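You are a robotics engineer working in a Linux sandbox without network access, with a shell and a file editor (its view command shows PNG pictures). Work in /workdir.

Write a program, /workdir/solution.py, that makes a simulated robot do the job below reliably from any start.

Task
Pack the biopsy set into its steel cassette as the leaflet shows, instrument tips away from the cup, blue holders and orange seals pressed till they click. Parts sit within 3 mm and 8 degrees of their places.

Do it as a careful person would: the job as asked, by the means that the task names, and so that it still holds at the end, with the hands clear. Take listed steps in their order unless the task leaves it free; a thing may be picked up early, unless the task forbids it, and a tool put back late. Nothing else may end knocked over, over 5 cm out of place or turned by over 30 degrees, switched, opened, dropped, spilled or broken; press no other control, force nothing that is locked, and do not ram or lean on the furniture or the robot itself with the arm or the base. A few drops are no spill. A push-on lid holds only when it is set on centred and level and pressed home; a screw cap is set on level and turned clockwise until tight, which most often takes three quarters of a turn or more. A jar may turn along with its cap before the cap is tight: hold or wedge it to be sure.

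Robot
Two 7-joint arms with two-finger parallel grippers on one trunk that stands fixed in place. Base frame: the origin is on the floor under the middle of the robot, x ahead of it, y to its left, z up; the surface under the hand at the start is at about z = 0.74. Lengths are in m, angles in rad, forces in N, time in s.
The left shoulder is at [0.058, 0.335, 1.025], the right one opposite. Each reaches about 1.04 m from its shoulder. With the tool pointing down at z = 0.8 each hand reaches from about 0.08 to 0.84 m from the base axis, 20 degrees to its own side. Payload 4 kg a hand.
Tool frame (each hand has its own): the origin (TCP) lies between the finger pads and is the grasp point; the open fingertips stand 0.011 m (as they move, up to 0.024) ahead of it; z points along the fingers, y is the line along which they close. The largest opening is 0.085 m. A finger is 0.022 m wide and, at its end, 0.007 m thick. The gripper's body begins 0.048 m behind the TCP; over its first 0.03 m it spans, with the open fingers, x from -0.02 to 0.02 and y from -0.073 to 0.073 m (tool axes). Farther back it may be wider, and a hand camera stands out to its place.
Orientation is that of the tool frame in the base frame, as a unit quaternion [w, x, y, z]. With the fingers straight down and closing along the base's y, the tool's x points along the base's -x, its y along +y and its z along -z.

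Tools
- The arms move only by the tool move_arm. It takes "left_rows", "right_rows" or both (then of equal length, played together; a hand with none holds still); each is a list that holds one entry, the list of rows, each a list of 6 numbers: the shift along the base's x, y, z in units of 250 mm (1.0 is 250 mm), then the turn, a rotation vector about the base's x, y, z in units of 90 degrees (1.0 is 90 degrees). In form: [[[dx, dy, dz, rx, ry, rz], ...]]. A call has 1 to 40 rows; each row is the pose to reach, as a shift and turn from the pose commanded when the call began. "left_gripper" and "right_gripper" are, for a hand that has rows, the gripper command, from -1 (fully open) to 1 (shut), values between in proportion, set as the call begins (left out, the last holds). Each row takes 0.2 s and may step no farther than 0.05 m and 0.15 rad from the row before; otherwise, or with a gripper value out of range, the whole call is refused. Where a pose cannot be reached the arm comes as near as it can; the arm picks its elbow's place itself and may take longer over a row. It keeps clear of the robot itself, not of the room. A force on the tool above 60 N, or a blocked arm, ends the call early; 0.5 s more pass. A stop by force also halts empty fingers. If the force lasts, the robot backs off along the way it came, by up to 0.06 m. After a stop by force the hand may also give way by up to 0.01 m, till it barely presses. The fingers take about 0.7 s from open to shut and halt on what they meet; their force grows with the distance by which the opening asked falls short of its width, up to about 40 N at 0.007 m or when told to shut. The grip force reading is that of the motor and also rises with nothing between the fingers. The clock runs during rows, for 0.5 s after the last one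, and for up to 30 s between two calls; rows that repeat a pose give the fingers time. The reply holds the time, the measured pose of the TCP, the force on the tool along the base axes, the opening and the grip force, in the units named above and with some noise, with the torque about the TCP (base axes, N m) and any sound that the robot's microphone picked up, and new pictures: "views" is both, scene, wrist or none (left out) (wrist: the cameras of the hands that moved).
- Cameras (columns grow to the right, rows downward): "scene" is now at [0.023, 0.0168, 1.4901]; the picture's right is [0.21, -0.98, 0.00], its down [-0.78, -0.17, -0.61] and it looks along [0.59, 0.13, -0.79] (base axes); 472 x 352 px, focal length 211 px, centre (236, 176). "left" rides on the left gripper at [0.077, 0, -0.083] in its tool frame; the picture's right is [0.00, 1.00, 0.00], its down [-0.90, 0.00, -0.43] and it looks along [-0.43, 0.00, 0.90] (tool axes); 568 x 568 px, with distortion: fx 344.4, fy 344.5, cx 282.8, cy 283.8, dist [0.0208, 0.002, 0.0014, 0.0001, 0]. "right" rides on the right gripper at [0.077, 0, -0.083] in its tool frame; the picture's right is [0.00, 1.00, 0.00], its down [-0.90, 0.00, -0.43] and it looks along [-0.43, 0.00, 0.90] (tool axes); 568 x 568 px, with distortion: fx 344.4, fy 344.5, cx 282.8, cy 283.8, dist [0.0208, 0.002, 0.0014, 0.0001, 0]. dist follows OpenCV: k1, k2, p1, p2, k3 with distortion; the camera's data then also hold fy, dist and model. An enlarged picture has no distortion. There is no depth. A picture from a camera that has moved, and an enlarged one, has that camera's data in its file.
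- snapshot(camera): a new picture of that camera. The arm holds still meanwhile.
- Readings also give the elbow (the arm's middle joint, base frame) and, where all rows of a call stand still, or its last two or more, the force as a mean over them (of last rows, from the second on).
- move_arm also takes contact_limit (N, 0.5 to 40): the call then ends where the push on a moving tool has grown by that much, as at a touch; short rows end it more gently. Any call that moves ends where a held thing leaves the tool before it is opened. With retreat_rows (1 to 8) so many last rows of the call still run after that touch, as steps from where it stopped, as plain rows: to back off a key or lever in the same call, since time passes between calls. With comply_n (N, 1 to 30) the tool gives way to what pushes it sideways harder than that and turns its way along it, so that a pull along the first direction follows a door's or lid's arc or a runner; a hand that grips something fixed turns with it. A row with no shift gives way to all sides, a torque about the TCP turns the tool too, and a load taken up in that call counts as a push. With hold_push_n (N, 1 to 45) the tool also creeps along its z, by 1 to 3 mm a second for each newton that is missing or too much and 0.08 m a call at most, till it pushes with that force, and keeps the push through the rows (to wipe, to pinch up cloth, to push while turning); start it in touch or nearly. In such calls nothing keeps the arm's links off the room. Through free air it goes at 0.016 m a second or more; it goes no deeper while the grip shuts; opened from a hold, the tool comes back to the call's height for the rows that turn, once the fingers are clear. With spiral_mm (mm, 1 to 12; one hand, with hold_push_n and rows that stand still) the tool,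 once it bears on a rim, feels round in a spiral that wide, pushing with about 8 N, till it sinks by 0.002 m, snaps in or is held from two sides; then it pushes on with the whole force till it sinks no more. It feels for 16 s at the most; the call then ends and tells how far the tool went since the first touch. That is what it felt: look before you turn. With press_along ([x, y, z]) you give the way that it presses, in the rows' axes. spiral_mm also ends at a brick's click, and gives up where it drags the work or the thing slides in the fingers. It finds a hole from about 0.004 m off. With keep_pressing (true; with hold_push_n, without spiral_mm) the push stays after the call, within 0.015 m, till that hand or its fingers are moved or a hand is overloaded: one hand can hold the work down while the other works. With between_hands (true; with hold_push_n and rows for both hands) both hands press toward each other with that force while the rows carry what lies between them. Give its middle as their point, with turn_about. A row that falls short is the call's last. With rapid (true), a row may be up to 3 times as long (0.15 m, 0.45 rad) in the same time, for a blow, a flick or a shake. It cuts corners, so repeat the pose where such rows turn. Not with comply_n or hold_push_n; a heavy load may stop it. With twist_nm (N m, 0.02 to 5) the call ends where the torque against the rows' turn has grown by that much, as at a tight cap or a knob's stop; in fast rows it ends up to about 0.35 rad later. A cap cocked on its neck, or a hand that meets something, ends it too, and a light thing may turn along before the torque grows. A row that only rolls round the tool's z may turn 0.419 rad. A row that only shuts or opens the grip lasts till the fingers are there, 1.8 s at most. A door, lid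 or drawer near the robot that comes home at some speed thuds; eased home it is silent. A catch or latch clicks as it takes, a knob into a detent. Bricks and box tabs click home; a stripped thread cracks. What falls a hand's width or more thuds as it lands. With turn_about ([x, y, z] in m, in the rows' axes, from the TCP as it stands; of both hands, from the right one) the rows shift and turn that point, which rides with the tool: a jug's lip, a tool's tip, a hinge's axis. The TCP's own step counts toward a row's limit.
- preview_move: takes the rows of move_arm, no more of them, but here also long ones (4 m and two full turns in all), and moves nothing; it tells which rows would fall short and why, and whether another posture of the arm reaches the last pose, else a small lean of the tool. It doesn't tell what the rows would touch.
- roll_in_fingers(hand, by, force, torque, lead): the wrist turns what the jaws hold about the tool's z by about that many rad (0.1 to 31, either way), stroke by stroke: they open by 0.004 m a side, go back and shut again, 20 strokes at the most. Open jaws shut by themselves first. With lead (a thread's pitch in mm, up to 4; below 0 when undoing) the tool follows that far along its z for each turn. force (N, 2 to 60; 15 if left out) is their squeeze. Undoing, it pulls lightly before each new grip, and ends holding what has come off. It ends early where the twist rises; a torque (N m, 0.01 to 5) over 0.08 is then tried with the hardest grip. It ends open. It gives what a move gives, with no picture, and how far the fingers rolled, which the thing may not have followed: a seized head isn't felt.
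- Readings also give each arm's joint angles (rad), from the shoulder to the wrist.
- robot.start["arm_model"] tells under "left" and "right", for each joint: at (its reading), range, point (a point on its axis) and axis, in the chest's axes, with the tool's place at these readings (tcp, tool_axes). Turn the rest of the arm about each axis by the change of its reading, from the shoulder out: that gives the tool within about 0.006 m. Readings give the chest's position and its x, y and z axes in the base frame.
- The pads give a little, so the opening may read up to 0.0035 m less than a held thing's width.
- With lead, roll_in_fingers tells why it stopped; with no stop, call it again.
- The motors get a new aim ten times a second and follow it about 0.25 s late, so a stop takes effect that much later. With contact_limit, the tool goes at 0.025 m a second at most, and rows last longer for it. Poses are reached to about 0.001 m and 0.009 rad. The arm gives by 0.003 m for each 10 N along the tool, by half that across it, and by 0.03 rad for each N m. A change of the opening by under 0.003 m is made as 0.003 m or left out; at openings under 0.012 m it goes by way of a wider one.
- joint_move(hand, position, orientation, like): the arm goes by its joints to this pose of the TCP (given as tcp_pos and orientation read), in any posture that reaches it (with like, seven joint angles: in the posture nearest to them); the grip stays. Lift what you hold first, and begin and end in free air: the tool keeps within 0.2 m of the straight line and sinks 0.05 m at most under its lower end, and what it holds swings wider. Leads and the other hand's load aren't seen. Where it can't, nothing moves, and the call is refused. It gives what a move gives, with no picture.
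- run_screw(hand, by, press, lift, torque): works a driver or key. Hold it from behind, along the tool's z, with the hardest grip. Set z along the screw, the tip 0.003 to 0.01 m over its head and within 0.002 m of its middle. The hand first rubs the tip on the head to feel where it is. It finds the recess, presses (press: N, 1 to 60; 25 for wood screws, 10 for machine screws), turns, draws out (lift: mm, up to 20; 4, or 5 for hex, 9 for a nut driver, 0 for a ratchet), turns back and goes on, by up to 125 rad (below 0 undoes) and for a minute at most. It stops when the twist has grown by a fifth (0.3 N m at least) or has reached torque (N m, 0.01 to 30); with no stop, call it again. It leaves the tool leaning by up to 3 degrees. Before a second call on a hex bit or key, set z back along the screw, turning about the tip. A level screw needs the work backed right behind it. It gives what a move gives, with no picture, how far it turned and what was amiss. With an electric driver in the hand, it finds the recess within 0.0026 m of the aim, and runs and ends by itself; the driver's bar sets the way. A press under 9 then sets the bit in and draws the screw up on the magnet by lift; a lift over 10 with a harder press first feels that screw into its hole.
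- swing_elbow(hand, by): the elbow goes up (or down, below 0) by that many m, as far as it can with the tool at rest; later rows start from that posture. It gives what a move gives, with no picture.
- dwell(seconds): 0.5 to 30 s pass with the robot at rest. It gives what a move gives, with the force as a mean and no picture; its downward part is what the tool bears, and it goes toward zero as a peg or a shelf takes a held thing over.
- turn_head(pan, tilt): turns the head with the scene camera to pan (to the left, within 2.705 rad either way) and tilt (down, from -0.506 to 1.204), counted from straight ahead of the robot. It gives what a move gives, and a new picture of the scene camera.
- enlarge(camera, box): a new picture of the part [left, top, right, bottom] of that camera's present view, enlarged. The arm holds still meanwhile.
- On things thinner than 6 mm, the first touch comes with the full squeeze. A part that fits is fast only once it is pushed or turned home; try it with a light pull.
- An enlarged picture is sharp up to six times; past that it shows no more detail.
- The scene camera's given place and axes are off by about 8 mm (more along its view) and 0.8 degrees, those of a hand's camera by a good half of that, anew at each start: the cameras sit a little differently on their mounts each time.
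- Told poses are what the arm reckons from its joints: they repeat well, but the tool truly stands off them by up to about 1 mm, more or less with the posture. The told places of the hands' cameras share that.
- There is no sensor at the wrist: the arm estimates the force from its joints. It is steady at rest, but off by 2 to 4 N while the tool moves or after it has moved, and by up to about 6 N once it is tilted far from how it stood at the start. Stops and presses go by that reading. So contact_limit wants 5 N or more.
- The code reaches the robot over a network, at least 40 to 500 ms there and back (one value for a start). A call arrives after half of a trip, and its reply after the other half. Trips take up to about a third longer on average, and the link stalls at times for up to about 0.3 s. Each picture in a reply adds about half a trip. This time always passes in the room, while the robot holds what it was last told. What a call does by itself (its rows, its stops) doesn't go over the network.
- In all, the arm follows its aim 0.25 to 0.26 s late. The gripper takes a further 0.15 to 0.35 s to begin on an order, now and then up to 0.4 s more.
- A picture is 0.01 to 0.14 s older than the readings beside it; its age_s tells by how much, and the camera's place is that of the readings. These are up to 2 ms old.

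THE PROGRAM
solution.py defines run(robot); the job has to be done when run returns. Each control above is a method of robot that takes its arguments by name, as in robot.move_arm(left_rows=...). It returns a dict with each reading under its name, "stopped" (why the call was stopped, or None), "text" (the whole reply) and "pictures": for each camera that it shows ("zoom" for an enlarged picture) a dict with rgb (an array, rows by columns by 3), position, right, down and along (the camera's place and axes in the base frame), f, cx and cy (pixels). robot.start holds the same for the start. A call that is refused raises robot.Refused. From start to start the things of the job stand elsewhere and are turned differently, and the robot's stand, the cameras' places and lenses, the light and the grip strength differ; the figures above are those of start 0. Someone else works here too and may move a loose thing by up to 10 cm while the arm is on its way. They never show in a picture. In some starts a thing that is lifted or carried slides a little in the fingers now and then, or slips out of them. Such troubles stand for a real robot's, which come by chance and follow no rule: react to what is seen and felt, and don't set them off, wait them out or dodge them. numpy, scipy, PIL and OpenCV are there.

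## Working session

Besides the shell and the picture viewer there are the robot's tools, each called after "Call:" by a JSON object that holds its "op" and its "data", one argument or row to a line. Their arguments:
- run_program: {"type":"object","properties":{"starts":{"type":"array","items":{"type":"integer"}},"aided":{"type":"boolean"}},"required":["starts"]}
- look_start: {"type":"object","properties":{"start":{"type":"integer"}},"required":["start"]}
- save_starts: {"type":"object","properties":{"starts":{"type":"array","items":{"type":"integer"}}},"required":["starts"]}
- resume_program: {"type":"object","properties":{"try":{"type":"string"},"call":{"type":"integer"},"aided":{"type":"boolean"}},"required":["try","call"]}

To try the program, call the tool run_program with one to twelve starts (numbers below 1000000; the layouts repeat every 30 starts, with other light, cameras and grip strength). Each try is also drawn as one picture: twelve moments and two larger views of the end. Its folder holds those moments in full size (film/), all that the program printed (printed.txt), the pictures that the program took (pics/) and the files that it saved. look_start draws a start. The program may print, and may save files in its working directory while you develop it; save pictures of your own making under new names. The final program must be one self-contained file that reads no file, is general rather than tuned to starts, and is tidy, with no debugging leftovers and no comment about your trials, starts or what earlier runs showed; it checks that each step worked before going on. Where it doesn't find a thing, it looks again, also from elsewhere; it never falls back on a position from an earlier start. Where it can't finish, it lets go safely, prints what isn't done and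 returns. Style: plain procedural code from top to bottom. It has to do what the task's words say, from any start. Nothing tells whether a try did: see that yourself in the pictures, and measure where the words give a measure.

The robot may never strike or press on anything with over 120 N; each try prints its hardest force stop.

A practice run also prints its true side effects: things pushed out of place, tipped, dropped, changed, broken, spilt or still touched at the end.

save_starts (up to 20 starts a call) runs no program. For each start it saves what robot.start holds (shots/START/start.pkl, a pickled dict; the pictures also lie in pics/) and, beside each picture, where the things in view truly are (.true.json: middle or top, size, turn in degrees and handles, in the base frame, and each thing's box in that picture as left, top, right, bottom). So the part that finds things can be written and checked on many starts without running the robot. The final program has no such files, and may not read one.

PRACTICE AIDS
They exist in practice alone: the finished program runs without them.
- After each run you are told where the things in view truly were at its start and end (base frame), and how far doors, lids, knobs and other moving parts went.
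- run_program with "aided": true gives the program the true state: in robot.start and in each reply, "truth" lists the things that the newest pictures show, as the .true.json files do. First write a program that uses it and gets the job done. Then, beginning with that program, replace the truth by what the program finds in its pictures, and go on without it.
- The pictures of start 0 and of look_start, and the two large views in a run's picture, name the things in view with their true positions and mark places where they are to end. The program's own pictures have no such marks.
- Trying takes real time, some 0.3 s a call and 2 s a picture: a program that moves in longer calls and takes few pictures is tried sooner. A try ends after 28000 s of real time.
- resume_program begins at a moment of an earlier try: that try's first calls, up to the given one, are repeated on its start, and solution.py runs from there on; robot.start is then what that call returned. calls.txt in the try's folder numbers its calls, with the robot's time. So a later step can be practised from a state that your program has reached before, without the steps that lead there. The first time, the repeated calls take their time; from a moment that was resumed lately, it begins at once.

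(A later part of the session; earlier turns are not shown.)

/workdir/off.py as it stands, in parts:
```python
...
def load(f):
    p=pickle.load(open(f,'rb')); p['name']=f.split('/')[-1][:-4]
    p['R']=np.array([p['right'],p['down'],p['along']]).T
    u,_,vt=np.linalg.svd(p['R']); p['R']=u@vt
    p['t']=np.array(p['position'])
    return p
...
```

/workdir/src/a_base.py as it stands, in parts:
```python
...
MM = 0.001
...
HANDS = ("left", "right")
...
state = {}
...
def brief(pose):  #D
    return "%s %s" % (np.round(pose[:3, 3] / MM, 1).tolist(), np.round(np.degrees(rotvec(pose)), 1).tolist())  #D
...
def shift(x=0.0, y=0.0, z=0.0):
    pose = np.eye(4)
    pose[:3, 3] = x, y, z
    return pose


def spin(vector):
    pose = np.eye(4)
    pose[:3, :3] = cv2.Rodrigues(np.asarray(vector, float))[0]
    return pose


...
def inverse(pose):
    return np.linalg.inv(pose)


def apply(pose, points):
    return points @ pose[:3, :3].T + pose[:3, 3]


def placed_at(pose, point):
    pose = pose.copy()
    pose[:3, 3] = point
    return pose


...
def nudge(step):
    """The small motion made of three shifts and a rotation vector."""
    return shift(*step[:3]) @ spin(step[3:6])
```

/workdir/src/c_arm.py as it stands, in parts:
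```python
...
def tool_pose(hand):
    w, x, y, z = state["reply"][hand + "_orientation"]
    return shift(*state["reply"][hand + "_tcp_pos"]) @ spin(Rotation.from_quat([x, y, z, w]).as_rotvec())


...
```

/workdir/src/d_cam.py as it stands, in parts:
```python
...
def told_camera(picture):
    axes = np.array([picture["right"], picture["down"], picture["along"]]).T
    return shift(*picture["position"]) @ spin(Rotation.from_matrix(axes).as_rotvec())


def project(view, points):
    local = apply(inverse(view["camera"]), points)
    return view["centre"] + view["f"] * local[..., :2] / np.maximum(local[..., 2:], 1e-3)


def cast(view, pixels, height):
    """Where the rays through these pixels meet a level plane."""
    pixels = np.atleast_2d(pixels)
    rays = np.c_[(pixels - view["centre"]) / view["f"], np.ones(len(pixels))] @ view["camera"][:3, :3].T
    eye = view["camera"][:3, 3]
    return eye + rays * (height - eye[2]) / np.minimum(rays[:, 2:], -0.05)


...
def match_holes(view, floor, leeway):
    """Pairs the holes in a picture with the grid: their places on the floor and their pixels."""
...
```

```bash
cd /workdir && cat src/d_cam.py && cat src/t_capture.py
```

```text
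# ---------------------------------------------------------------- the hand cameras

HOLE_PITCH, HOLE_ROWS = 11 * MM, np.array([5, 9])


def told_camera(picture):
    axes = np.array([picture["right"], picture["down"], picture["along"]]).T
    return shift(*picture["position"]) @ spin(Rotation.from_matrix(axes).as_rotvec())


def project(view, points):
    local = apply(inverse(view["camera"]), points)
    return view["centre"] + view["f"] * local[..., :2] / np.maximum(local[..., 2:], 1e-3)


def cast(view, pixels, height):
    """Where the rays through these pixels meet a level plane."""
    pixels = np.atleast_2d(pixels)
    rays = np.c_[(pixels - view["centre"]) / view["f"], np.ones(len(pixels))] @ view["camera"][:3, :3].T
    eye = view["camera"][:3, 3]
    return eye + rays * (height - eye[2]) / np.minimum(rays[:, 2:], -0.05)


def rectify(view, image, plane, half, pixel):
    """The picture as it falls on the x-y plane of a pose; that origin is the middle pixel."""
    count = np.round(np.multiply(half, [1, 1]) / pixel).astype(int)
    cells = np.array([[pixel, 0, -count[0] * pixel], [0, pixel, -count[1] * pixel], [0, 0, 0], [0, 0, 1]])
    lens = np.array([[view["f"], 0, view["centre"][0]], [0, view["f"], view["centre"][1]], [0, 0, 1]])
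    excess = pixel / pixel_size(view, plane[:3, 3])
    if excess > 1.3:
        image = cv2.GaussianBlur(image, (0, 0), 0.4 * excess)
    return cv2.warpPerspective(image, lens @ (inverse(view["camera"]) @ plane)[:3] @ cells, tuple(2 * count + 1),
                               flags=cv2.INTER_LINEAR | cv2.WARP_INVERSE_MAP, borderMode=cv2.BORDER_REPLICATE)


def pixel_size(view, point):
    return length(point - view["camera"][:3, 3]) / view["f"]


def photo(hand, point, half):
    """An enlarged picture that reaches `half` to each side of a point."""
    lens = state["robot"].start["pictures"][hand]
    size = lens["rgb"].shape[0]
    whole = {"camera": tool_pose(hand) @ state["mount"][hand] @ state["skew"][hand],
             "f": lens["f"], "centre": np.array([lens["cx"], lens["cy"]])}
    reach = np.clip(half * lens["f"] / apply(inverse(whole["camera"]), point)[2], size / 12, size / 2 - 4)
    middle = np.clip(project(whole, point), reach + 1, size - reach - 1)
    box = np.round([*middle - reach, *middle + reach]).astype(int).tolist()
    picture = state["robot"].enlarge(camera=hand, box=box)["pictures"]["zoom"]
    told = told_camera(picture)
    view = {"hand": hand, "rgb": picture["rgb"] * state["balance"][hand], "f": picture["f"],
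            "centre": np.array([picture["cx"], picture["cy"]]), "told": told, "camera": told @ state["skew"][hand],
            "tool": tool_pose(hand), "width": opening(hand)}
    state["shots"] = state.get("shots", 0) + 1  #D
    view["n"] = state["shots"]  #D
    pickle.dump({**view, "rgb": picture["rgb"], "balance": state["balance"][hand], "cassette": state.get("cassette"), "truth": state["reply"].get("truth"), "time": state["reply"]["time"]}, open("v%03d.pkl" % view["n"], "wb"))  #D
    note("    photo", view["n"])  #D
    return view


def camera_at(hand, orientation, eye):
    """The tool pose that brings the hand's camera to a point."""
    return placed_at(orientation, eye - apply(orientation, state["mount"][hand][:3, 3]))


def look_from(hand, eye):
    """Brings the camera to a point, looking down as squarely as the arm's reach allows."""
    options = [(camera_at(hand, outward(hand, eye, lean), eye), abs(lean - 18) / 25) for lean in range(-7, 49, 5)]
    tool, _ = min(options, key=lambda option: posture(hand, option[0])[1] + option[1])
    if posture(hand, tool)[0] is None:
        raise Trouble("out of sight")
    travel(hand, tool)


def floor_holes(view, floor, half):
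    """Small round dark spots in the plane of the cassette's floor, as points of that plane."""
    pixel = 0.35 * MM
    grey = cv2.GaussianBlur(rectify(view, view["rgb"].mean(axis=2), floor, half, pixel), (0, 0), 0.8)
    ground = cv2.morphologyEx(grey, cv2.MORPH_CLOSE, cv2.getStructuringElement(cv2.MORPH_ELLIPSE, (15, 15)))
    dark = 1 - grey / (ground + 1)
    _, _, stats, centres = cv2.connectedComponentsWithStats((dark > 0.25).astype(np.uint8))
    wide, high, area = stats[:, 2:].T
    good = (area > 30) & (area < 130) & (np.abs(wide - high) <= 2) & (area > 0.62 * wide * high)
    return np.c_[(centres[good] - np.array(grey.shape[::-1]) // 2) * pixel, np.zeros(good.sum())]


def grid_points(spots):
    """The spots that have two neighbours at the pitch of the grid and none nearer."""
    if len(spots) < 12:
        return spots[:0]
    gaps = cKDTree(spots).query(spots, 3)[0][:, 1:]
    return spots[(np.abs(gaps / HOLE_PITCH - 1) < 0.08).all(axis=1)]


def match_holes(view, floor, leeway):
    """Pairs the holes in a picture with the grid: their places on the floor and their pixels."""
    spots = grid_points(floor_holes(view, floor, (0.085, 0.125), ))
    if len(spots) < 12:
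        return None
    cells = spots[:, :2] / HOLE_PITCH
    phase = np.angle(np.exp(2j * np.pi * cells).sum(axis=0)) / (2 * np.pi)
    index = np.round(cells - phase)
    on_grid = length(cells - phase - index) < 0.35
    slip = max(map(np.array, itertools.product(range(-leeway, leeway + 1), repeat=2)),
               key=lambda s: (np.abs(index[on_grid] - s) <= HOLE_ROWS).all(axis=1).sum() - 2 * length(s + phase))
    keep = on_grid & (np.abs(index - slip) <= HOLE_ROWS).all(axis=1)
    return np.c_[(index - slip)[keep] * HOLE_PITCH, np.zeros(keep.sum())], project(view, apply(floor, spots[keep]))


def find_cassette(hand):
    """Looks for the perforated floor from several places and returns its rough pose."""
    for x, y in ((0.6, 0.02), (0.6, 0.25), (0.6, -0.15), (0.42, 0.05)):
        look_from(hand, np.array([x, y, 1.12]))
        level = shift(x + 0.05, y, TABLE_HEIGHT + FLOOR_HEIGHT)
        spots = grid_points(floor_holes(photo(hand, level[:3, 3], 0.24), level, 0.26))
        if len(spots) > 60:
            spots = spots[length(spots - np.median(spots, axis=0)) < 0.14]
            links = spots[cKDTree(spots).query(spots, 2)[1][:, 1]] - spots
            level = level @ spin(Z * np.angle(((links[:, 0] + 1j * links[:, 1]) ** 4).sum()) / 4)
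            local = apply(inverse(placed_at(level, 0)), spots)
            return level @ shift(*np.percentile(local, [3, 97], axis=0).mean(axis=0))
    raise Trouble("the cassette is not to be seen")


def calibrate(hand):
    """Finds how the camera sits on its hand, and the cassette's pose, from views of the floor's holes."""
    floor, sights, mounts, guess = state["cassette"], [], [], np.zeros(10)
    spread = np.array([5 * MM] * 3 + [0.01] * 3 + [0.02, 0.02, 5 * MM, 0.1])

    def floor_for(x):
        return floor @ shift(*x[6:9]) @ spin(Z * x[9])

    def misfit(x):
        errors = [(project({**view, "camera": view["told"] @ nudge(x)}, apply(floor_for(x), holes)) - pixels).ravel()
                  * pixel_size(view, floor[:3, 3]) / MM / np.sqrt(len(holes)) for view, holes, pixels in sights]
        return np.concatenate(errors + [0.1 * x / spread])

    for lean, roll, sideways, distance in ((25, 0, 0, 0.33), (22, 80, 0, 0.27), (12, 130, 0, 0.3),
                                           (32, 0, 22, 0.25), (32, 0, -22, 0.27), (18, -85, 0, 0.26)):
        for extra in (0, 6, 12, 18):
            orientation = outward(hand, floor[:3, 3], lean + extra, roll, sideways)
            sight = apply(orientation @ placed_at(state["mount"][hand], 0), unit(np.array([0, -0.12, 1])))
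            tool = camera_at(hand, orientation, floor[:3, 3] - distance * sight)
            if posture(hand, tool)[1] < 2.5:
                break
        else:
            continue
        travel(hand, tool)
        view = photo(hand, floor[:3, 3], 0.125)
        match = match_holes(view, floor_for(guess), 2)
        if match is not None:
            sights.append((view, *match))
            mounts.append(inverse(view["tool"]) @ view["told"])
            guess = least_squares(misfit, guess, loss="soft_l1", f_scale=0.02, x_scale=spread).x
            state["skew"][hand] = nudge(guess)
            note("calib", len(match[0]), np.round(guess / MM, 1).tolist(), "rms", np.round(np.sqrt((misfit(guess)[:-10] ** 2).sum() / len(sights)), 3))  #D
    if len(sights) < 4:
        raise Trouble("too few views of the cassette's floor")
    state["mount"][hand] = placed_at(spin(Rotation.from_matrix(np.array(mounts)[:, :3, :3]).mean().as_rotvec()),
                                     np.mean(mounts, axis=0)[:3, 3])
    state["cassette"] = floor_for(guess)
    view = {**sights[0][0], "camera": sights[0][0]["told"] @ nudge(guess)}
    steel = np.median(rectify(view, view["rgb"], state["cassette"], (0.05, 0.09), MM).reshape(-1, 3), axis=0)
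    state["balance"][hand] = state["balance"][hand] * steel.mean() / steel
    note("cassette", brief(state["cassette"]), "steel", steel, "mount", brief(state["mount"][hand]))  #D


TABLE_HEIGHT, FLOOR_HEIGHT = 0.74, 0.012
def begin(robot):
    state.update(robot=robot, reply=robot.start, clicks=0)
    state["aim"] = {hand: tool_pose(hand) for hand in HANDS}
    state["mount"] = {hand: inverse(tool_pose(hand)) @ told_camera(robot.start["pictures"][hand]) for hand in HANDS}
    state["skew"] = {hand: np.eye(4) for hand in HANDS}
    state["balance"] = {hand: np.ones(3, np.float32) for hand in HANDS}
def run(robot):
    begin(robot)
    truth = {}
    park("right")
    state["cassette"] = find_cassette("left")
    note("rough", brief(state["cassette"]))
    for hand in HANDS:
        calibrate(hand)
        B = state["cassette"] @ shift(-0.08, 0, -0.012)
        spots = ((0.10, 0.30), (-0.14, 0.30), (-0.14, 0.02)) if hand == "left" else ((0.12, -0.27), (-0.12, -0.27))
        for x, y in spots:
            look_from(hand, apply(B, np.array([x, y, 0.38])))
            v = photo(hand, apply(B, np.array([x + 0.06, y, 0])), 0.21)
            note("TAG survey", v["n"])
        things = robot.start["truth"]
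        for t in things:
            n = t["name"]; p = np.array(t["centre"])
            if "board" in n or n in ("ball probe", "tissue tamper", "blunt obturator") or (p[1] > B[1, 3] - 0.001) != (hand == "left"):
                continue
            side = np.cross(Z, unit((p - shoulder(hand)) * [1, 1, 0]))
            back = np.cross(Z, side)
            for s in (-1, 1):
                try: look_from(hand, p + s * 0.075 * side + 0.02 * back + 0.22 * Z)
                except Trouble: note("no look"); continue
                v = photo(hand, p, 0.16 if "lid" in n else 0.08)
                note("TAG", n, v["n"])
        park(hand)
    pickle.dump({k: state[k] for k in ("mount", "skew", "balance", "cassette")} | {"truth": robot.start["truth"]}, open("state.pkl", "wb"))
```

```bash
cd /workdir && ls runs runs/010_start0 | head -80; grep -E 'calib|cassette|rough|TAG' runs/010_start0/log.txt | head -80
```

```text
runs:
002_start0
003_start0
004_start0
004_start1
004_start2
004_start3
005_start0
006_start6
007_start6
008_start6
009_start6
010_start0

runs/010_start0:
calls.txt
film
film.png
log.txt
pics
printed.txt
solution.py
state.pkl
v001.pkl
v002.pkl
v003.pkl
v004.pkl
v005.pkl
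v006.pkl
v007.pkl
v008.pkl
v009.pkl
v010.pkl
v011.pkl
v012.pkl
v013.pkl
v014.pkl
v015.pkl
v016.pkl
v017.pkl
v018.pkl
v019.pkl
v020.pkl
v021.pkl
v022.pkl
v023.pkl
v024.pkl
v025.pkl
v026.pkl
v027.pkl
v028.pkl
v029.pkl
v030.pkl
v031.pkl
v032.pkl
v033.pkl
v034.pkl
v035.pkl
v036.pkl
v037.pkl
v038.pkl
v039.pkl
v040.pkl
  17.2     0 rough [721.3, 104.8, 752.0] [0.0, 0.0, -0.2]
  18.9     1 calib 153 [-0.2, -0.1, 4.4, 1.3, -1.8, -0.0, -2.0, -4.2, 4.4, 1.0] rms 0.06
  23.9     1 calib 143 [0.2, 3.9, 8.2, 1.6, -2.3, -2.7, -5.8, -3.0, 0.6, 3.3] rms 0.085
  26.1     1 calib 147 [0.7, 4.0, 5.4, -1.8, -5.4, -0.6, -6.7, -2.3, 3.2, 0.7] rms 0.115
  30.6     1 calib 159 [-1.1, 4.5, 9.8, 4.2, 2.6, -8.4, -5.5, -3.3, -0.8, 10.2] rms 0.304
  38.7     1 calib 150 [-2.0, 4.8, 8.8, 3.6, 4.4, -4.5, -6.0, -3.2, 0.2, 5.8] rms 0.332
  42.5     1 calib 156 [-1.3, 5.1, 9.2, 4.8, 2.5, -5.3, -6.0, -3.4, -0.1, 6.4] rms 0.353
  42.5     1 cassette [715.3, 101.4, 751.9] [0.0, 0.0, 0.2] steel [188.90063 193.87392 193.60335] mount [77.2, 0.7, -83.6] [-19.9, -20.0, 88.3]
  47.7     1 TAG survey 8
  49.9     1 TAG survey 9
  52.2     1 TAG survey 10
  54.1     1 TAG depth gauge 11
  55.7     1 TAG depth gauge 12
  56.9     1 TAG notched silicone bar 13
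  58.5     1 TAG notched silicone bar 14
  61.4     1 TAG notched silicone bar 15
  63.8     1 TAG notched silicone bar 16
  70.8     1 calib 147 [0.1, 0.1, 2.3, -3.7, 0.0, -0.0, 0.8, 2.6, 2.3, -7.3] rms 0.045
  75.7     1 calib 154 [1.6, 5.4, 4.4, 8.7, 8.7, -40.8, 1.3, -0.1, 0.7, 32.0] rms 0.165
  77.9     1 calib 152 [1.8, 1.7, 1.6, -6.3, 2.3, -19.8, -0.3, -0.1, 2.6, 7.6] rms 0.287
  82.4     1 calib 162 [-0.3, -1.8, 6.9, -11.5, 9.5, -20.5, 1.3, 0.5, -3.0, 9.0] rms 0.373
  88.9     1 calib 150 [-4.1, -0.8, 3.5, -12.7, 17.9, -6.6, -0.2, -0.4, 0.2, -5.4] rms 0.705
  92.1     1 calib 153 [-0.7, 0.1, 4.3, -10.1, 6.9, -13.8, 0.1, -0.8, -0.3, 1.3] rms 0.873
  92.1     1 cassette [715.4, 100.5, 751.6] [0.0, 0.0, 0.3] steel [115.22318  119.27263  118.943886] mount [78.0, 1.7, -82.7] [-19.8, -20.0, 88.3]
  97.5     1 TAG survey 23
 100.3     1 TAG survey 24
 103.0     1 TAG white guide bush 25
 104.6     1 TAG white guide bush 26
 107.2     1 TAG black guide bush 27
 109.5     1 TAG black guide bush 28
 112.2     1 TAG pink guide bush 29
 113.8     1 TAG pink guide bush 30
 116.6     1 TAG small steel cup 31
 118.2     1 TAG small steel cup 32
 120.1     2 TAG steam indicator vial 33
 121.7     2 TAG steam indicator vial 34
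 124.0     2 TAG silicone guide block 35
 125.6     2 TAG silicone guide block 36
 127.9     2 TAG tamper seal 37
 130.3     2 TAG tamper seal 38
 133.7     2 TAG tamper seal 39
 136.1     2 TAG tamper seal 40
```

```bash
cd /workdir && sed -n 1,50p runs/010_start0/log.txt | cut -c1-220; cat runs/010_start0/printed.txt | head -20; python3 -c "
import pickle
s=pickle.load(open('runs/010_start0/state.pkl','rb'))
for t in s['truth']: print(t)
" | cut -c1-330
```

```text
   7.9     0      r [359.9, -520.2, 1030.2] [1.5, 5.0, -31.7] err [-0.1, -0.2, 0.2] F [1.9, 1.0, 0.6] w 0.0851 0.0
  17.2     0      l [558.3, 44.6, 1016.6] [-4.8, -17.9, -30.1] err [-0.4, -0.1, 0.1] F [-0.9, 1.3, 0.1] w 0.0851 0.0
  17.2     0     photo 1
  17.2     0 rough [721.3, 104.8, 752.0] [0.0, 0.0, -0.2]
  18.9     0      l [653.9, 129.9, 970.6] [-4.5, -24.7, -19.0] err [-0.0, 0.3, -0.7] F [0.0, 1.5, 0.8] w 0.0851 0.0
  18.9     0     photo 2
  18.9     1 calib 153 [-0.2, -0.1, 4.4, 1.3, -1.8, -0.0, -2.0, -4.2, 4.4, 1.0] rms 0.06
  23.9     1      l [663.1, 134.1, 911.7] [-17.5, -14.9, 60.1] err [-0.4, 0.2, -0.1] F [-1.1, 0.3, 0.9] w 0.0851 0.2
  23.9     1     photo 3
  23.9     1 calib 143 [0.2, 3.9, 8.2, 1.6, -2.3, -2.7, -5.8, -3.0, 0.6, 3.3] rms 0.085
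  26.1     1      l [674.4, 134.6, 945.5] [-13.7, -3.6, 110.2] err [-0.2, -0.2, -0.2] F [0.1, 1.2, -0.6] w 0.0851 0.0
  26.1     1     photo 4
  26.1     1 calib 147 [0.7, 4.0, 5.4, -1.8, -5.4, -0.6, -6.7, -2.3, 3.2, 0.7] rms 0.115
  30.6     1      l [633.0, 75.7, 874.2] [16.0, -34.6, -12.2] err [-0.1, -0.1, 0.2] F [-0.3, -0.1, 0.2] w 0.0851 0.1
  30.6     1     photo 5
  30.6     1 calib 159 [-1.1, 4.5, 9.8, 4.2, 2.6, -8.4, -5.5, -3.3, -0.8, 10.2] rms 0.304
  38.7     1      l [669.7, 192.1, 891.7] [-26.5, -27.4, -24.7] err [-0.2, -0.1, 0.2] F [-2.2, 0.7, 0.2] w 0.0851 0.1
  38.7     1     photo 6
  38.7     1 calib 150 [-2.0, 4.8, 8.8, 3.6, 4.4, -4.5, -6.0, -3.2, 0.2, 5.8] rms 0.332
  42.5     1      l [673.5, 115.9, 907.8] [11.4, -17.4, -103.3] err [-0.1, -0.1, 0.5] F [-0.7, 1.8, 0.8] w 0.0851 0.0
  42.5     1     photo 7
  42.5     1 calib 156 [-1.3, 5.1, 9.2, 4.8, 2.5, -5.3, -6.0, -3.4, -0.1, 6.4] rms 0.353
  42.5     1 cassette [715.3, 101.4, 751.9] [0.0, 0.0, 0.2] steel [188.90063 193.87392 193.60335] mount [77.2, 0.7, -83.6] [-19.9, -20.0, 88.3]
  47.7     1      l [686.5, 397.2, 1016.7] [0.8, -18.2, 5.4] err [-0.3, -0.3, 0.2] F [0.3, -0.7, 0.4] w 0.0851 0.0
  47.7     1     photo 8
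  47.7     1 TAG survey 8
  49.9     1      l [447.0, 394.3, 1016.2] [1.2, -18.3, 8.6] err [-0.1, 0.1, -0.3] F [0.1, 0.9, 0.5] w 0.0851 0.0
  49.9     1     photo 9
  49.9     1 TAG survey 9
  52.2     1      l [452.4, 141.6, 1016.2] [-4.2, -17.6, -25.9] err [-0.5, -0.7, -0.3] F [-1.0, 0.9, -1.5] w 0.0851 0.1
  52.2     1     photo 10
  52.2     1 TAG survey 10
  54.1     1      l [492.3, 273.5, 886.0] [-0.9, -12.9, -8.0] err [0.5, 0.8, -0.2] F [0.6, 0.4, -0.1] w 0.0851 0.1
  54.1     1     photo 11
  54.1     1 TAG depth gauge 11
  55.7     1      l [490.5, 405.9, 886.6] [0.8, -13.0, 9.1] err [-0.1, 0.4, 0.4] F [-0.5, 1.1, 0.8] w 0.0851 0.0
  55.7     1     photo 12
  55.7     1 TAG depth gauge 12
  56.9     1      l [532.7, 411.6, 867.0] [1.0, -12.9, 9.0] err [0.6, 0.3, -0.2] F [0.3, 0.6, 1.4] w 0.0851 0.1
  56.9     1     photo 13
  56.9     1 TAG notched silicone bar 13
  58.5     1      l [492.3, 539.3, 867.4] [2.7, -12.8, 24.9] err [-0.1, -0.1, 0.2] F [0.8, 0.7, 2.9] w 0.0851 0.0
  58.5     1     photo 14
  58.5     1 TAG notched silicone bar 14
  61.4     1      l [640.8, 314.1, 870.2] [-0.1, -17.8, -2.3] err [-0.7, 0.9, -0.4] F [0.4, 1.9, -0.3] w 0.0851 0.1
  61.4     1     photo 15
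  61.4     1 TAG notched silicone bar 15
  63.8     1      l [630.5, 450.8, 871.4] [1.7, -18.1, 11.1] err [0.3, -0.6, 0.8] F [-1.3, 1.0, 1.9] w 0.0851 0.0
  63.8     1     photo 16
  63.8     1 TAG notched silicone bar 16
{'name': 'ball probe', 'centre': [0.568, 0.304, 0.765], 'size': [0.123, 0.014, 0.014], 'yaw': 180.0, 'tilt': 15, 'foot_top_z': [0.756, 0.773]}
{'name': 'blunt obturator', 'centre': [0.568, 0.372, 0.765], 'size': [0.123, 0.014, 0.014], 'yaw': 180.0, 'tilt': 15, 'foot_top_z': [0.756, 0.773]}
{'name': 'tissue tamper', 'centre': [0.568, 0.27, 0.765], 'size': [0.123, 0.014, 0.014], 'yaw': 180.0, 'tilt': 15, 'foot_top_z': [0.756, 0.773]}
{'name': 'depth gauge', 'centre': [0.567, 0.339, 0.765], 'size': [0.123, 0.014, 0.014], 'yaw': -180.0, 'tilt': 15, 'foot_top_z': [0.756, 0.773]}
{'name': 'white guide bush', 'centre': [0.698, -0.125, 0.762], 'size': [0.013, 0.013, 0.029], 'yaw': -74.0, 'tilt': 0, 'foot_top_z': [0.748, 0.777]}
{'name': 'black guide bush', 'centre': [0.688, -0.179, 0.762], 'size': [0.013, 0.013, 0.029], 'yaw': -104.0, 'tilt': 0, 'foot_top_z': [0.748, 0.777]}
{'name': 'pink guide bush', 'centre': [0.44, -0.068, 0.754], 'size': [0.013, 0.013, 0.029], 'yaw': -98.0, 'tilt': 0, 'foot_top_z': [0.74, 0.769]}
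{'name': 'small steel cup', 'centre': [0.536, -0.139, 0.762], 'size': [0.036, 0.036, 0.028], 'yaw': -21.0, 'tilt': 0, 'foot_top_z': [0.748, 0.776]}
{'name': 'steam indicator vial', 'centre': [0.555, -0.226, 0.756], 'size': [0.016, 0.016, 0.032], 'yaw': 132.0, 'tilt': 0, 'foot_top_z': [0.74, 0.772]}
{'name': 'cassette lid', 'centre': [0.552, 0.1, 0.766], 'size': [0.284, 0.146, 0.021], 'yaw': -90.0, 'tilt': 0, 'foot_top_z': [0.756, 0.777]}
{'name': 'notched silicone bar', 'centre': [0.585, 0.497, 0.746], 'size': [0.012, 0.124, 0.023], 'yaw': -177.0, 'tilt': 90, 'foot_top_z': [0.74, 0.752]}
{'name': 'notched silicone bar', 'centre': [0.703, 0.387, 0.754], 'size': [0.012, 0.124, 0.023], 'yaw': -51.0, 'tilt': 90, 'foot_top_z': [0.748, 0.76]}
{'name': 'silicone guide block', 'centre': [0.772, -0.184, 0.755], 'size': [0.024, 0.072, 0.015], 'yaw': -132.0, 'tilt': 0, 'foot_top_z': [0.748, 0.763]}
{'name': 'tamper seal', 'centre': [0.477, -0.087, 0.756], 'size': [0.018, 0.018, 0.017], 'yaw': 2.0, 'tilt': 0, 'foot_top_z': [0.748, 0.765]}
{'name': 'tamper seal', 'centre': [0.618, -0.276, 0.748], 'size': [0.018, 0.018, 0.017], 'yaw': 166.0, 'tilt': 0, 'foot_top_z': [0.74, 0.757]}
{'name': 'biopsy set board', 'centre': [0.635, 0.1, 0.755], 'size': [0.58, 0.34, 0.031], 'yaw': -90.0, 'tilt': 0, 'foot_top_z': [0.74, 0.771]}
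```

```bash
cd /workdir && cat off.py mont.py; cat cal1.py
```

```text
import numpy as np, cv2, pickle, glob
from scipy.spatial.transform import Rotation as Rot
from scipy.optimize import least_squares
np.set_printoptions(precision=4,suppress=True,linewidth=160)
def q2R(q): return Rot.from_quat([q[1],q[2],q[3],q[0]]).as_matrix()
def load(f):
    p=pickle.load(open(f,'rb')); p['name']=f.split('/')[-1][:-4]
    p['R']=np.array([p['right'],p['down'],p['along']]).T
    u,_,vt=np.linalg.svd(p['R']); p['R']=u@vt
    p['t']=np.array(p['position'])
    return p
def corr(p,x):
    q=dict(p); q['t']=p['t']+p['R']@x[:3]; q['R']=p['R']@Rot.from_rotvec(x[3:6]).as_matrix(); return q
def proj(p,X):
    c=(np.asarray(X)-p['t'])@p['R']; x=c[...,0]/c[...,2]; y=c[...,1]/c[...,2]
    if 'dist' in p:
        k1,k2,p1,p2,k3=p['dist']; r=x*x+y*y; g=1+k1*r+k2*r*r+k3*r**3
        x,y=x*g+2*p1*x*y+p2*(r+2*x*x),y*g+p1*(r+2*y*y)+2*p2*x*y
    return np.stack([p['cx']+p['f']*x,p['cy']+p.get('fy',p['f'])*y],-1)
def rays(p,uv):
    uv=np.asarray(uv,float).reshape(-1,1,2)
    K=np.array([[p['f'],0,p['cx']],[0,p.get('fy',p['f']),p['cy']],[0,0,1]])
    n=cv2.undistortPoints(uv,K,np.array(p.get('dist',np.zeros(5)),float)).reshape(-1,2)
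    return np.c_[n,np.ones(len(n))]@p['R'].T
def onz(p,uv,z):
    d=rays(p,uv); return p['t']+d*((z-p['t'][2])/d[:,2:])
def dots(p,z=0.751):
    g=cv2.cvtColor(p['rgb'],cv2.COLOR_RGB2GRAY).astype(np.float32)
    dist=(p['t'][2]-z)/-p['R'][2,2]; r=0.0014*p['f']/dist
    k=int(r*2)*2+3
    bg=cv2.morphologyEx(cv2.GaussianBlur(g,(0,0),0.7),cv2.MORPH_CLOSE,cv2.getStructuringElement(cv2.MORPH_ELLIPSE,(k,k)))
    d=1-g/np.maximum(bg,1)
    n,lab,st,c=cv2.connectedComponentsWithStats(((d>0.3)&(bg>60)).astype(np.uint8))
    out=[]
    for i in range(1,n):
        x,y,w,h,a=st[i]
        if a<1.5*r*r or a>6*r*r or max(w,h)>1.45*min(w,h)+1 or x<2 or y<2 or x+w>566 or y+h>566: continue
        W=np.clip(d[y-1:y+h+1,x-1:x+w+1]-0.12,0,0.35); Y,X=np.mgrid[y-1:y+h+1,x-1:x+w+1]
        out.append([(W*X).sum()/W.sum(),(W*Y).sum()/W.sum(),a])
    return np.array(out)
def ortho(p,O,A,B,ra,rb,res=0.0002):
    a=np.arange(ra[0],ra[1],res); b=np.arange(rb[0],rb[1],res)
    X=np.array(O)+a[None,:,None]*np.array(A)+b[:,None,None]*np.array(B)
    uv=proj(p,X).astype(np.float32)
    return cv2.remap(p['rgb'][:,:,::-1],uv[...,0],uv[...,1],cv2.INTER_CUBIC)
def gridim(im,ra,rb,res,step=10,sa=1,sb=1):
    im=im.copy()
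    for v in range(int(np.ceil(ra[0]*1000)),int(ra[1]*1000)+1):
        u=int(round((v/1000-ra[0])/res))
        cv2.line(im,(u,0),(u,12 if v%5==0 else 5),(0,0,255),1)
        if v%step==0:
            cv2.putText(im,str(sa*v),(u+2,24),0,0.4,(0,0,255),1); im[::4,min(u,im.shape[1]-1)]=(0,0,255)
    for v in range(int(np.ceil(rb[0]*1000)),int(rb[1]*1000)+1):
        u=int(round((v/1000-rb[0])/res))
        cv2.line(im,(0,u),(12 if v%5==0 else 5,u),(0,0,255),1)
        if v%step==0:
            cv2.putText(im,str(sb*v),(14,u-2),0,0.4,(0,0,255),1); im[min(u,im.shape[0]-1),::4]=(0,0,255)
    return im
def prof(views,P0,d,rng,along,ar,res=0.00005):
    ims=[ortho(v,P0,d,along,rng,ar,res).astype(float).mean(2) for v in views]
    ims=[i.mean(0) for i in ims if (i==0).mean()<0.01]
    return np.arange(rng[0],rng[1],res)*1000,np.array(ims)
def edges(s,P,n=6):
    from scipy.ndimage import gaussian_filter1d
    g=np.median(abs(gaussian_filter1d(P,2,axis=1,order=1)),0)
    pk=[i for i in range(1,len(g)-1) if g[i]>g[i-1] and g[i]>=g[i+1]]
    pk=sorted(sorted(pk,key=lambda i:-g[i])[:n])
    return [(round(float(s[i]),2),round(float(g[i]),1)) for i in pk]
import sys,cv2,numpy as np
out=sys.argv[1]; cols=int(sys.argv[2]); sz=int(sys.argv[3])
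ims=[]
for f in sys.argv[4:]:
    a=cv2.imread(f); s=sz/max(a.shape[:2]); a=cv2.resize(a,None,fx=s,fy=s,interpolation=cv2.INTER_AREA if s<1 else cv2.INTER_CUBIC)
    b=np.zeros((sz,sz,3),np.uint8); b[:a.shape[0],:a.shape[1]]=a[:sz,:sz]
    cv2.putText(b,f.split('/')[-1][:-4],(3,14),0,0.45,(0,255,255),1); ims.append(b)
while len(ims)%cols: ims.append(np.zeros((sz,sz,3),np.uint8))
cv2.imwrite(out,np.vstack([np.hstack(ims[i:i+cols]) for i in range(0,len(ims),cols)]))
from off import *
V=[load(f) for f in sorted(glob.glob('runs/007_start6/v0*_cas.pkl'))]
D=[dots(p) for p in V]
C0=np.array([0.615,-0.1,0.751])
def grid(x,ij):
    P=np.c_[ij*x[10:12],np.zeros(len(ij))]
    return C0+x[6:9]+P@Rot.from_rotvec([0,0,x[9]]).as_matrix().T
x=np.zeros(12); x[10:]=0.0112
def assoc(x,k,off=(0,0),tol=0.003):
    P=onz(corr(V[k],x),D[k][:,:2],C0[2]+x[8])[:,:2]-C0[:2]-x[6:8]-off
    ij=np.round(P/x[10:12]); m=(np.linalg.norm(P-ij*x[10:12],axis=1)<tol)&(abs(ij[:,0])<=5)&(abs(ij[:,1])<=9)
    return ij[m],D[k][m,:2]
A={}; PW=1e5
for k in range(1): A[k]=assoc(x,k,(-0.004,-0.003))
def res(x,prior=True):
    r=[((proj(corr(V[k],x),grid(x,ij))-uv)*344/V[k]['f']).ravel() for k,(ij,uv) in A.items()]
    return np.concatenate(r+[x[:3]/0.005*.1,x[3:6]/0.008*.1,x[6:9]/0.0005*.1,(x[10:]-0.0112)*PW])
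x=least_squares(res,x,loss='soft_l1',f_scale=0.2,x_scale=0.001).x
for it in range(4):
    PW=1e5 if it<2 else 0
    for k in range(len(V)): A[k]=assoc(x,k,tol=0.004 if it==0 else 0.002)
    x=least_squares(res,x,loss='soft_l1',f_scale=0.2,x_scale=0.001).x
    print(x*1000,np.median(abs(res(x))))
# per view refinement
out={}
for k,(ij,uv) in A.items():
    p=corr(V[k],x)
    f=lambda y:((proj(corr(p,y),grid(x,ij))-uv)).ravel()
    s=least_squares(f,np.zeros(6),loss='cauchy',f_scale=0.2,x_scale=0.001)
    q=corr(p,s.x); out[V[k]['name']]=q
    e=(onz(p,uv,C0[2]+x[8])-grid(x,ij))
    print(V[k]['name'],len(ij),'floor err mm',np.median(e,0)[:2]*1000,'pose',(p['R']@s.x[:3]*1000).round(2),np.degrees(p['R']@s.x[3:]).round(2),'res px',np.median(abs(s.fun)).round(3))
pickle.dump((out,x),open('cas6.pkl','wb'))
```

```bash
cd /workdir && cat > dev.py <<'EOF'
import glob, pickle, sys, numpy as np
np.set_printoptions(precision=2,suppress=True,linewidth=170)
src="".join(open(f).read() for f in sorted(glob.glob('/workdir/src/[a-s]_*.py')))
open('/tmp/lib_all.py','w').write(src)
exec(compile(src,'/tmp/lib_all.py','exec'))
def note(*w): print(*w)
def lv(run,n):
    v=pickle.load(open('/workdir/runs/%s/v%03d.pkl'%(run,n),'rb'))
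    v['rgb']=v['rgb']*v['balance']
    return v
EOF
cat > cal2.py <<'EOF'
from dev import *
S=pickle.load(open('runs/010_start0/state.pkl','rb'))
floor=S['cassette']
for hand,ns in (('left',range(2,8)),('right',range(17,23))):
  print(hand, brief(S['skew'][hand]))
  for n in ns:
    v=lv('010_start0',n); v['camera']=v['told']@S['skew'][hand]
    holes,pix=match_holes(v,floor,2)
    e=cast(v,pix,floor[2,3])-apply(floor,holes)
    f=lambda x:(project({**v,'camera':v['camera']@nudge(x)},apply(floor,holes))-pix).ravel()
    s=least_squares(f,np.zeros(6),x_scale=0.001,loss='soft_l1',f_scale=0.3)
    R=v['camera'][:3,:3]
    print(n,len(holes),'mount',brief(inverse(v['tool'])@v['told']),'floor err',np.median(e,0)[:2]/MM,'sd',e.std(0)[:2]/MM,'dpos',R@s.x[:3]/MM,'drot',np.degrees(R@s.x[3:]),'px',np.abs(s.fun).mean().round(2),v['rgb'].shape,round(v['f']))
EOF
python3 cal2.py
```

```text
left [-1.3, 5.1, 9.2] [0.3, 0.1, -0.3]
2 153 mount [77.0, 0.3, -83.6] [-19.7, -20.2, 88.2] floor err [0.02 1.31] sd [0.08 0.1 ] dpos [ 0.1  -3.19 -0.13] drot [0.32 0.02 0.08] px 0.06 (568, 568, 3) 746
3 139 mount [77.2, 0.8, -83.9] [-19.8, -19.9, 88.4] floor err [-0.19  0.62] sd [0.1  0.12] dpos [ 2.06 -0.85  0.3 ] drot [ 0.05  0.43 -0.03] px 0.07 (568, 568, 3) 601
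4 146 mount [77.4, 1.3, -83.6] [-19.8, -19.9, 88.3] floor err [0.37 0.95] sd [0.12 0.13] dpos [ 1.39  0.75 -0.31] drot [-0.32  0.3  -0.18] px 0.08 (568, 568, 3) 659
5 155 mount [77.5, 1.1, -83.4] [-19.9, -20.1, 88.4] floor err [0.12 0.86] sd [0.22 0.2 ] dpos [ 0.59 -2.44 -0.95] drot [0.35 0.04 0.29] px 0.07 (568, 568, 3) 554
6 152 mount [77.2, 0.5, -83.7] [-20.0, -20.1, 88.4] floor err [-0.22  0.55] sd [0.21 0.26] dpos [-0.96 -2.27  0.55] drot [ 0.38 -0.19  0.22] px 0.1 (568, 568, 3) 590
7 158 mount [77.1, 0.4, -83.4] [-20.1, -20.0, 88.4] floor err [0.07 0.66] sd [0.06 0.15] dpos [-1.83 -0.28 -1.  ] drot [-0.08 -0.46 -0.01] px 0.06 (568, 568, 3) 570
right [-0.7, 0.1, 4.3] [-0.6, 0.4, -0.8]
17 147 mount [77.8, 1.3, -82.9] [-19.4, -20.0, 88.1] floor err [-0.58  1.55] sd [0.35 0.2 ] dpos [ 0.62 -4.21 -0.51] drot [ 0.49  0.04 -0.3 ] px 0.05 (568, 568, 3) 744
18 154 mount [78.1, 1.6, -82.4] [-19.9, -19.9, 88.3] floor err [-0.3   0.15] sd [0.21 0.19] dpos [ 3.65 -1.27  2.  ] drot [0.21 0.84 0.09] px 0.06 (568, 568, 3) 605
19 152 mount [77.6, 1.7, -82.4] [-20.1, -19.9, 88.5] floor err [0.54 0.08] sd [0.29 0.15] dpos [2.64 2.39 1.93] drot [-0.49  0.72 -0.07] px 0.04 (568, 568, 3) 670
20 161 mount [77.6, 2.0, -82.7] [-19.9, -20.0, 88.3] floor err [-0.17 -0.12] sd [0.18 0.36] dpos [ 1.04 -3.09 -1.7 ] drot [0.82 0.17 0.09] px 0.08 (568, 568, 3) 564
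21 149 mount [78.0, 1.8, -82.4] [-19.9, -20.0, 88.4] floor err [-0.1  -0.56] sd [0.18 0.28] dpos [-1.16 -3.71  0.74] drot [ 0.81 -0.17  0.42] px 0.05 (568, 568, 3) 596
22 153 mount [78.8, 1.7, -83.4] [-19.9, -20.1, 88.4] floor err [ 0.25 -0.38] sd [0.3  0.23] dpos [-3.46  0.87 -0.92] drot [-0.01 -0.64 -0.29] px 0.06 (568, 568, 3) 580
```

```bash
cd /workdir && sed -n 51,75p runs/010_start0/log.txt | cut -c1-200; sed -n 30,50p runs/010_start0/calls.txt | cut -c1-160; cat > cal3.py <<'EOF'
from dev import *
S=pickle.load(open('runs/010_start0/state.pkl','rb'))
floor=S['cassette']
for hand,ns in (('left',range(2,8)),('right',range(17,23))):
  D=[]
  for n in ns:
    v=lv('010_start0',n); v['camera']=v['told']@S['skew'][hand]
    D.append((v,*match_holes(v,floor,2)))
  for mode in ('told','tool'):
    M=S['mount'][hand]
    def cam(v,x): return (v['told'] if mode=='told' else v['tool']@M)@nudge(x)
    def f(x):
        F=floor@nudge(x[6:12])
        return np.concatenate([(project({**v,'camera':cam(v,x)},apply(F,h))-p).ravel()*0.45 for v,h,p in D])
    s=least_squares(f,np.zeros(12),x_scale=0.001)
    x=s.x;F=floor@nudge(x[6:12])
    print(hand,mode,x/MM,'rms',np.sqrt((s.fun**2).mean()*2))
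    for v,h,p in D:
        w={**v,'camera':cam(v,x)}
        g=least_squares(lambda y:(project({**w,'camera':w['camera']@nudge(y)},apply(F,h))-p).ravel(),np.zeros(6),x_scale=0.001).x
        print('   ',np.median(cast(w,p,F[2,3])-apply(F,h),0)[:2]/MM,g[:3]/MM,np.degrees(g[3:]))
EOF
python3 cal3.py
```

```text
  67.1     1      l [360.9, 520.2, 1029.8] [-1.5, 4.9, 31.7] err [0.9, 0.2, -0.2] F [0.7, 1.5, 1.3] w 0.0851 0.1
  70.8     1      r [653.1, 63.8, 971.6] [7.1, -24.3, 32.9] err [-0.5, 0.4, -0.5] F [2.1, -1.1, 0.6] w 0.0851 0.1
  70.8     1     photo 17
  70.8     1 calib 147 [0.1, 0.1, 2.3, -3.7, 0.0, -0.0, 0.8, 2.6, 2.3, -7.3] rms 0.045
  75.7     1      r [656.3, 72.1, 912.3] [-10.1, -23.9, 111.9] err [0.5, 0.1, 0.1] F [0.5, 1.0, 2.9] w 0.0851 0.0
  75.7     1     photo 18
  75.7     1 calib 154 [1.6, 5.4, 4.4, 8.7, 8.7, -40.8, 1.3, -0.1, 0.7, 32.0] rms 0.165
  77.9     1      r [662.2, 81.0, 945.9] [-12.9, -11.4, 162.9] err [-0.6, 0.1, -0.6] F [0.3, -1.2, 1.2] w 0.0851 0.0
  77.9     1     photo 19
  77.9     1 calib 152 [1.8, 1.7, 1.6, -6.3, 2.3, -19.8, -0.3, -0.1, 2.6, 7.6] rms 0.287
  82.4     1      r [683.8, 13.7, 875.4] [30.1, -24.5, 38.6] err [-0.1, 0.0, 0.4] F [1.6, -0.4, 2.1] w 0.0851 0.0
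  82.4     1     photo 20
  82.4     1 calib 162 [-0.3, -1.8, 6.9, -11.5, 9.5, -20.5, 1.3, 0.5, -3.0, 9.0] rms 0.373
  88.9     1      r [613.2, 115.0, 891.4] [-11.5, -36.6, 26.3] err [-0.2, 0.7, -0.4] F [0.2, -1.6, 0.2] w 0.0851 0.0
  88.9     1     photo 21
  88.9     1 calib 150 [-4.1, -0.8, 3.5, -12.7, 17.9, -6.6, -0.2, -0.4, 0.2, -5.4] rms 0.705
  92.1     1      r [677.5, 71.4, 908.5] [15.9, -9.6, -50.8] err [-0.6, 0.6, -0.1] F [2.0, 1.5, 0.3] w 0.0851 0.0
  92.1     1     photo 22
  92.1     1 calib 153 [-0.7, 0.1, 4.3, -10.1, 6.9, -13.8, 0.1, -0.8, -0.3, 1.3] rms 0.873
  92.1     1 cassette [715.4, 100.5, 751.6] [0.0, 0.0, 0.3] steel [115.22318  119.27263  118.943886] mount [78.0, 1.7, -82.7] [-19.8, -20.0, 88.3]
  97.5     1      r [709.7, -178.6, 1017.2] [1.8, -18.0, 13.1] err [0.7, 0.3, 0.4] F [-0.5, 0.2, -1.2] w 0.0851 0.1
  97.5     1     photo 23
  97.5     1 TAG survey 23
 100.3     1      r [471.2, -185.3, 1017.5] [2.9, -17.9, 19.5] err [0.8, -0.0, 0.7] F [1.5, -1.0, 1.0] w 0.0851 0.1
 100.3     1     photo 24
30 61.4 s move_arm
31 61.5 s enlarge
32 63.8 s move_arm
33 63.9 s enlarge
34 67.1 s move_arm
35 70.8 s joint_move
36 70.9 s enlarge
37 75.7 s joint_move
38 75.8 s enlarge
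39 77.9 s move_arm
40 78.0 s enlarge
41 82.4 s joint_move
42 82.5 s enlarge
43 88.9 s joint_move
44 89.0 s enlarge
45 92.1 s move_arm
46 92.2 s enlarge
47 97.5 s joint_move
48 97.7 s enlarge
49 100.3 s move_arm
50 100.4 s enlarge
left told [ -1.68   5.12   9.15   4.68   5.53 -17.07   0.     0.8    0.34  -4.16   1.8   10.11] rms 0.3510902755198271
    [-0.    0.37] [ 1.53 -0.83 -0.16] [-0.13 -0.21  0.01]
    [-0.24 -0.12] [ 1.41 -1.06 -0.29] [-0.19 -0.27 -0.08]
    [0.26 0.22] [ 1.68 -1.38 -0.33] [-0.29 -0.4  -0.02]
    [ 0.08 -0.11] [ 1.58 -1.69  0.09] [-0.41 -0.37 -0.07]
    [-0.25 -0.13] [ 1.86  1.17 -0.11] [ 0.28 -0.44 -0.05]
    [ 0.02 -0.3 ] [1.5  0.43 0.16] [ 0.05 -0.31 -0.06]
left tool [ 1.54  5.17  8.78  4.35 -7.29 -2.77 -0.37  0.15  0.72  2.52 -0.55 -5.61] rms 0.15848416869413237
    [-0.05  0.04] [ 0.23 -0.69 -0.09] [-0.11 -0.03 -0.08]
    [0.04 0.08] [-0.16  0.12 -0.21] [ 0.    0.04 -0.01]
    [ 0.12 -0.05] [-0.62 -0.05 -0.01] [0.01 0.1  0.06]
    [-0.1   0.13] [-0.14 -0.4   0.07] [-0.07  0.05  0.02]
    [ 0.09 -0.01] [-0.04 -0.64 -0.21] [-0.16  0.    0.09]
    [-0.05 -0.07] [-0.71 -0.62 -0.08] [-0.16  0.14  0.08]
right told [ -3.64   0.52   4.29  -9.22  22.12 -45.77   0.02   0.08   0.26 -11.14  -9.28  32.5 ] rms 0.7688102474265893
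    [-0.16  0.76] [3.2  2.08 0.43] [ 0.28 -0.45  0.27]
    [-0.35 -0.02] [2.96 2.21 0.  ] [ 0.42 -0.57 -0.12]
    [0.61 0.35] [ 4.04  0.29 -0.52] [ 0.13 -0.83 -0.29]
    [-0.21 -0.2 ] [ 4.68 -1.53 -0.01] [-0.28 -1.03 -0.16]
    [-0.08 -0.82] [4.42 6.07 0.35] [ 1.37 -1.02 -0.09]
    [ 0.29 -0.64] [2.49 3.37 1.4 ] [ 0.65 -0.56 -0.09]
right tool [  1.19   3.08   3.81  -1.34   1.36 -17.3   -0.44  -0.61   0.83  -2.99  -2.46   2.1 ] rms 0.1698868156896288
    [-0.07 -0.  ] [ 0.65 -0.04  0.09] [ 0.   -0.11  0.03]
    [0.05 0.12] [ 0.6  -0.44 -0.03] [-0.11 -0.14 -0.09]
    [-0.08 -0.13] [ 1.06 -0.9  -0.28] [-0.18 -0.17 -0.02]
    [ 0.13 -0.03] [ 0.72 -0.62  0.14] [-0.15 -0.17 -0.08]
    [-0.09 -0.14] [1.1  0.41 0.  ] [ 0.11 -0.25 -0.01]
    [0.03 0.03] [ 0.65  0.14 -0.01] [ 0.04 -0.13  0.04]
```

```bash
cd /workdir && python3 - <<'EOF'
import re
s=open('src/d_cam.py').read()
s=s.replace('''    whole = {"camera": tool_pose(hand) @ state["mount"][hand] @ state["skew"][hand],
             "f": lens["f"], "centre": np.array([lens["cx"], lens["cy"]])}
''','''    whole = {"camera": tool_pose(hand) @ state["mount"][hand], "f": lens["f"], "centre": np.array([lens["cx"], lens["cy"]])}
''')
s=s.replace('''    picture = state["robot"].enlarge(camera=hand, box=box)["pictures"]["zoom"]
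    told = told_camera(picture)
''','''    reply = state["robot"].enlarge(camera=hand, box=box)
    picture = reply["pictures"]["zoom"]
    if "shots" not in state: note("enlarge keys", list(reply), list(picture))  #D
''')
s=s.replace('''"told": told, "camera": told @ state["skew"][hand],
''','''"camera": whole["camera"],
''')
s=s.replace('''    floor, sights, mounts, guess = state["cassette"], [], [], np.zeros(10)
''','''    floor, mount, sights, guess = state["cassette"], state["mount"][hand], [], np.zeros(10)
''')
s=s.replace('''{**view, "camera": view["told"] @ nudge(x)}''','''{**view, "camera": view["tool"] @ mount @ nudge(x)}''')
s=s.replace('''            mounts.append(inverse(view["tool"]) @ view["told"])
''','')
s=s.replace('''            state["skew"][hand] = nudge(guess)
''','''            state["mount"][hand] = mount @ nudge(guess)
''')
s=s.replace('''    state["mount"][hand] = placed_at(spin(Rotation.from_matrix(np.array(mounts)[:, :3, :3]).mean().as_rotvec()),
                                     np.mean(mounts, axis=0)[:3, 3])
''','')
s=s.replace('''sights[0][0]["told"] @ nudge(guess)}''','''sights[0][0]["tool"] @ state["mount"][hand]}''')
s=s.replace("(0.085, 0.125), ))","(0.085, 0.125)))")
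open('src/d_cam.py','w').write(s)
s=open('src/t_capture.py').read()
s=s.replace('''    state["skew"] = {hand: np.eye(4) for hand in HANDS}\n''','').replace('"skew", ','')
open('src/t_capture.py','w').write(s)
EOF
cat > fix10.py <<'EOF'
from dev import *
S=pickle.load(open('runs/010_start0/state.pkl','rb'))
floor=S['cassette'];out={}
for hand,ns in (('left',range(2,8)),('right',range(17,23))):
  D=[]
  for n in ns:
    v=lv('010_start0',n); v['camera']=v['told']@S['skew'][hand]
    D.append((v,*match_holes(v,floor,2)))
  M=S['mount'][hand]
  def f(x):
        F=floor@shift(*x[6:9])@spin(Z*x[9])
        return np.concatenate([(project({**v,'camera':v['tool']@M@nudge(x)},apply(F,h))-p).ravel()*0.45 for v,h,p in D])
  s=least_squares(f,np.zeros(10),x_scale=0.001);x=s.x
  out[hand]=M@nudge(x); print(hand,brief(out[hand]),brief(floor@shift(*x[6:9])@spin(Z*x[9])),np.sqrt((s.fun**2).mean()*2))
for n in range(1,41):
    f_='runs/010_start0/v%03d.pkl'%n
    v=pickle.load(open(f_,'rb')); v['camera']=v['tool']@out[v['hand']]; v['balance']=S['balance'][v['hand']]
    pickle.dump(v,open(f_,'wb'))
EOF
python3 fix10.py
cat > vm.py <<'EOF'
from dev import *
# vm.py run cols size n n n
run=sys.argv[1];cols=int(sys.argv[2]);sz=int(sys.argv[3]);ims=[]
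for n in sys.argv[4:]:
    a=np.clip(lv(run,int(n))['rgb'],0,255).astype(np.uint8)[:,:,::-1]
    a=cv2.resize(a,(sz,sz),interpolation=cv2.INTER_AREA); cv2.putText(a,n,(3,14),0,0.5,(0,255,255),1); ims.append(a)
while len(ims)%cols: ims.append(np.zeros((sz,sz,3),np.uint8))
cv2.imwrite('m.png',np.vstack([np.hstack(ims[i:i+cols]) for i in range(0,len(ims),cols)]))
EOF
python3 vm.py 010_start0 3 520 8 9 10 23 24 11
```

```text
left [68.8, 2.2, -77.9] [-19.3, -20.2, 88.0] [715.1, 100.7, 752.3] [0.0, 0.0, 0.2] 0.1624165766603361
right [73.5, 3.1, -80.6] [-19.7, -20.1, 87.7] [715.0, 99.9, 752.4] [0.0, 0.0, 0.1] 0.17764272197984696
```

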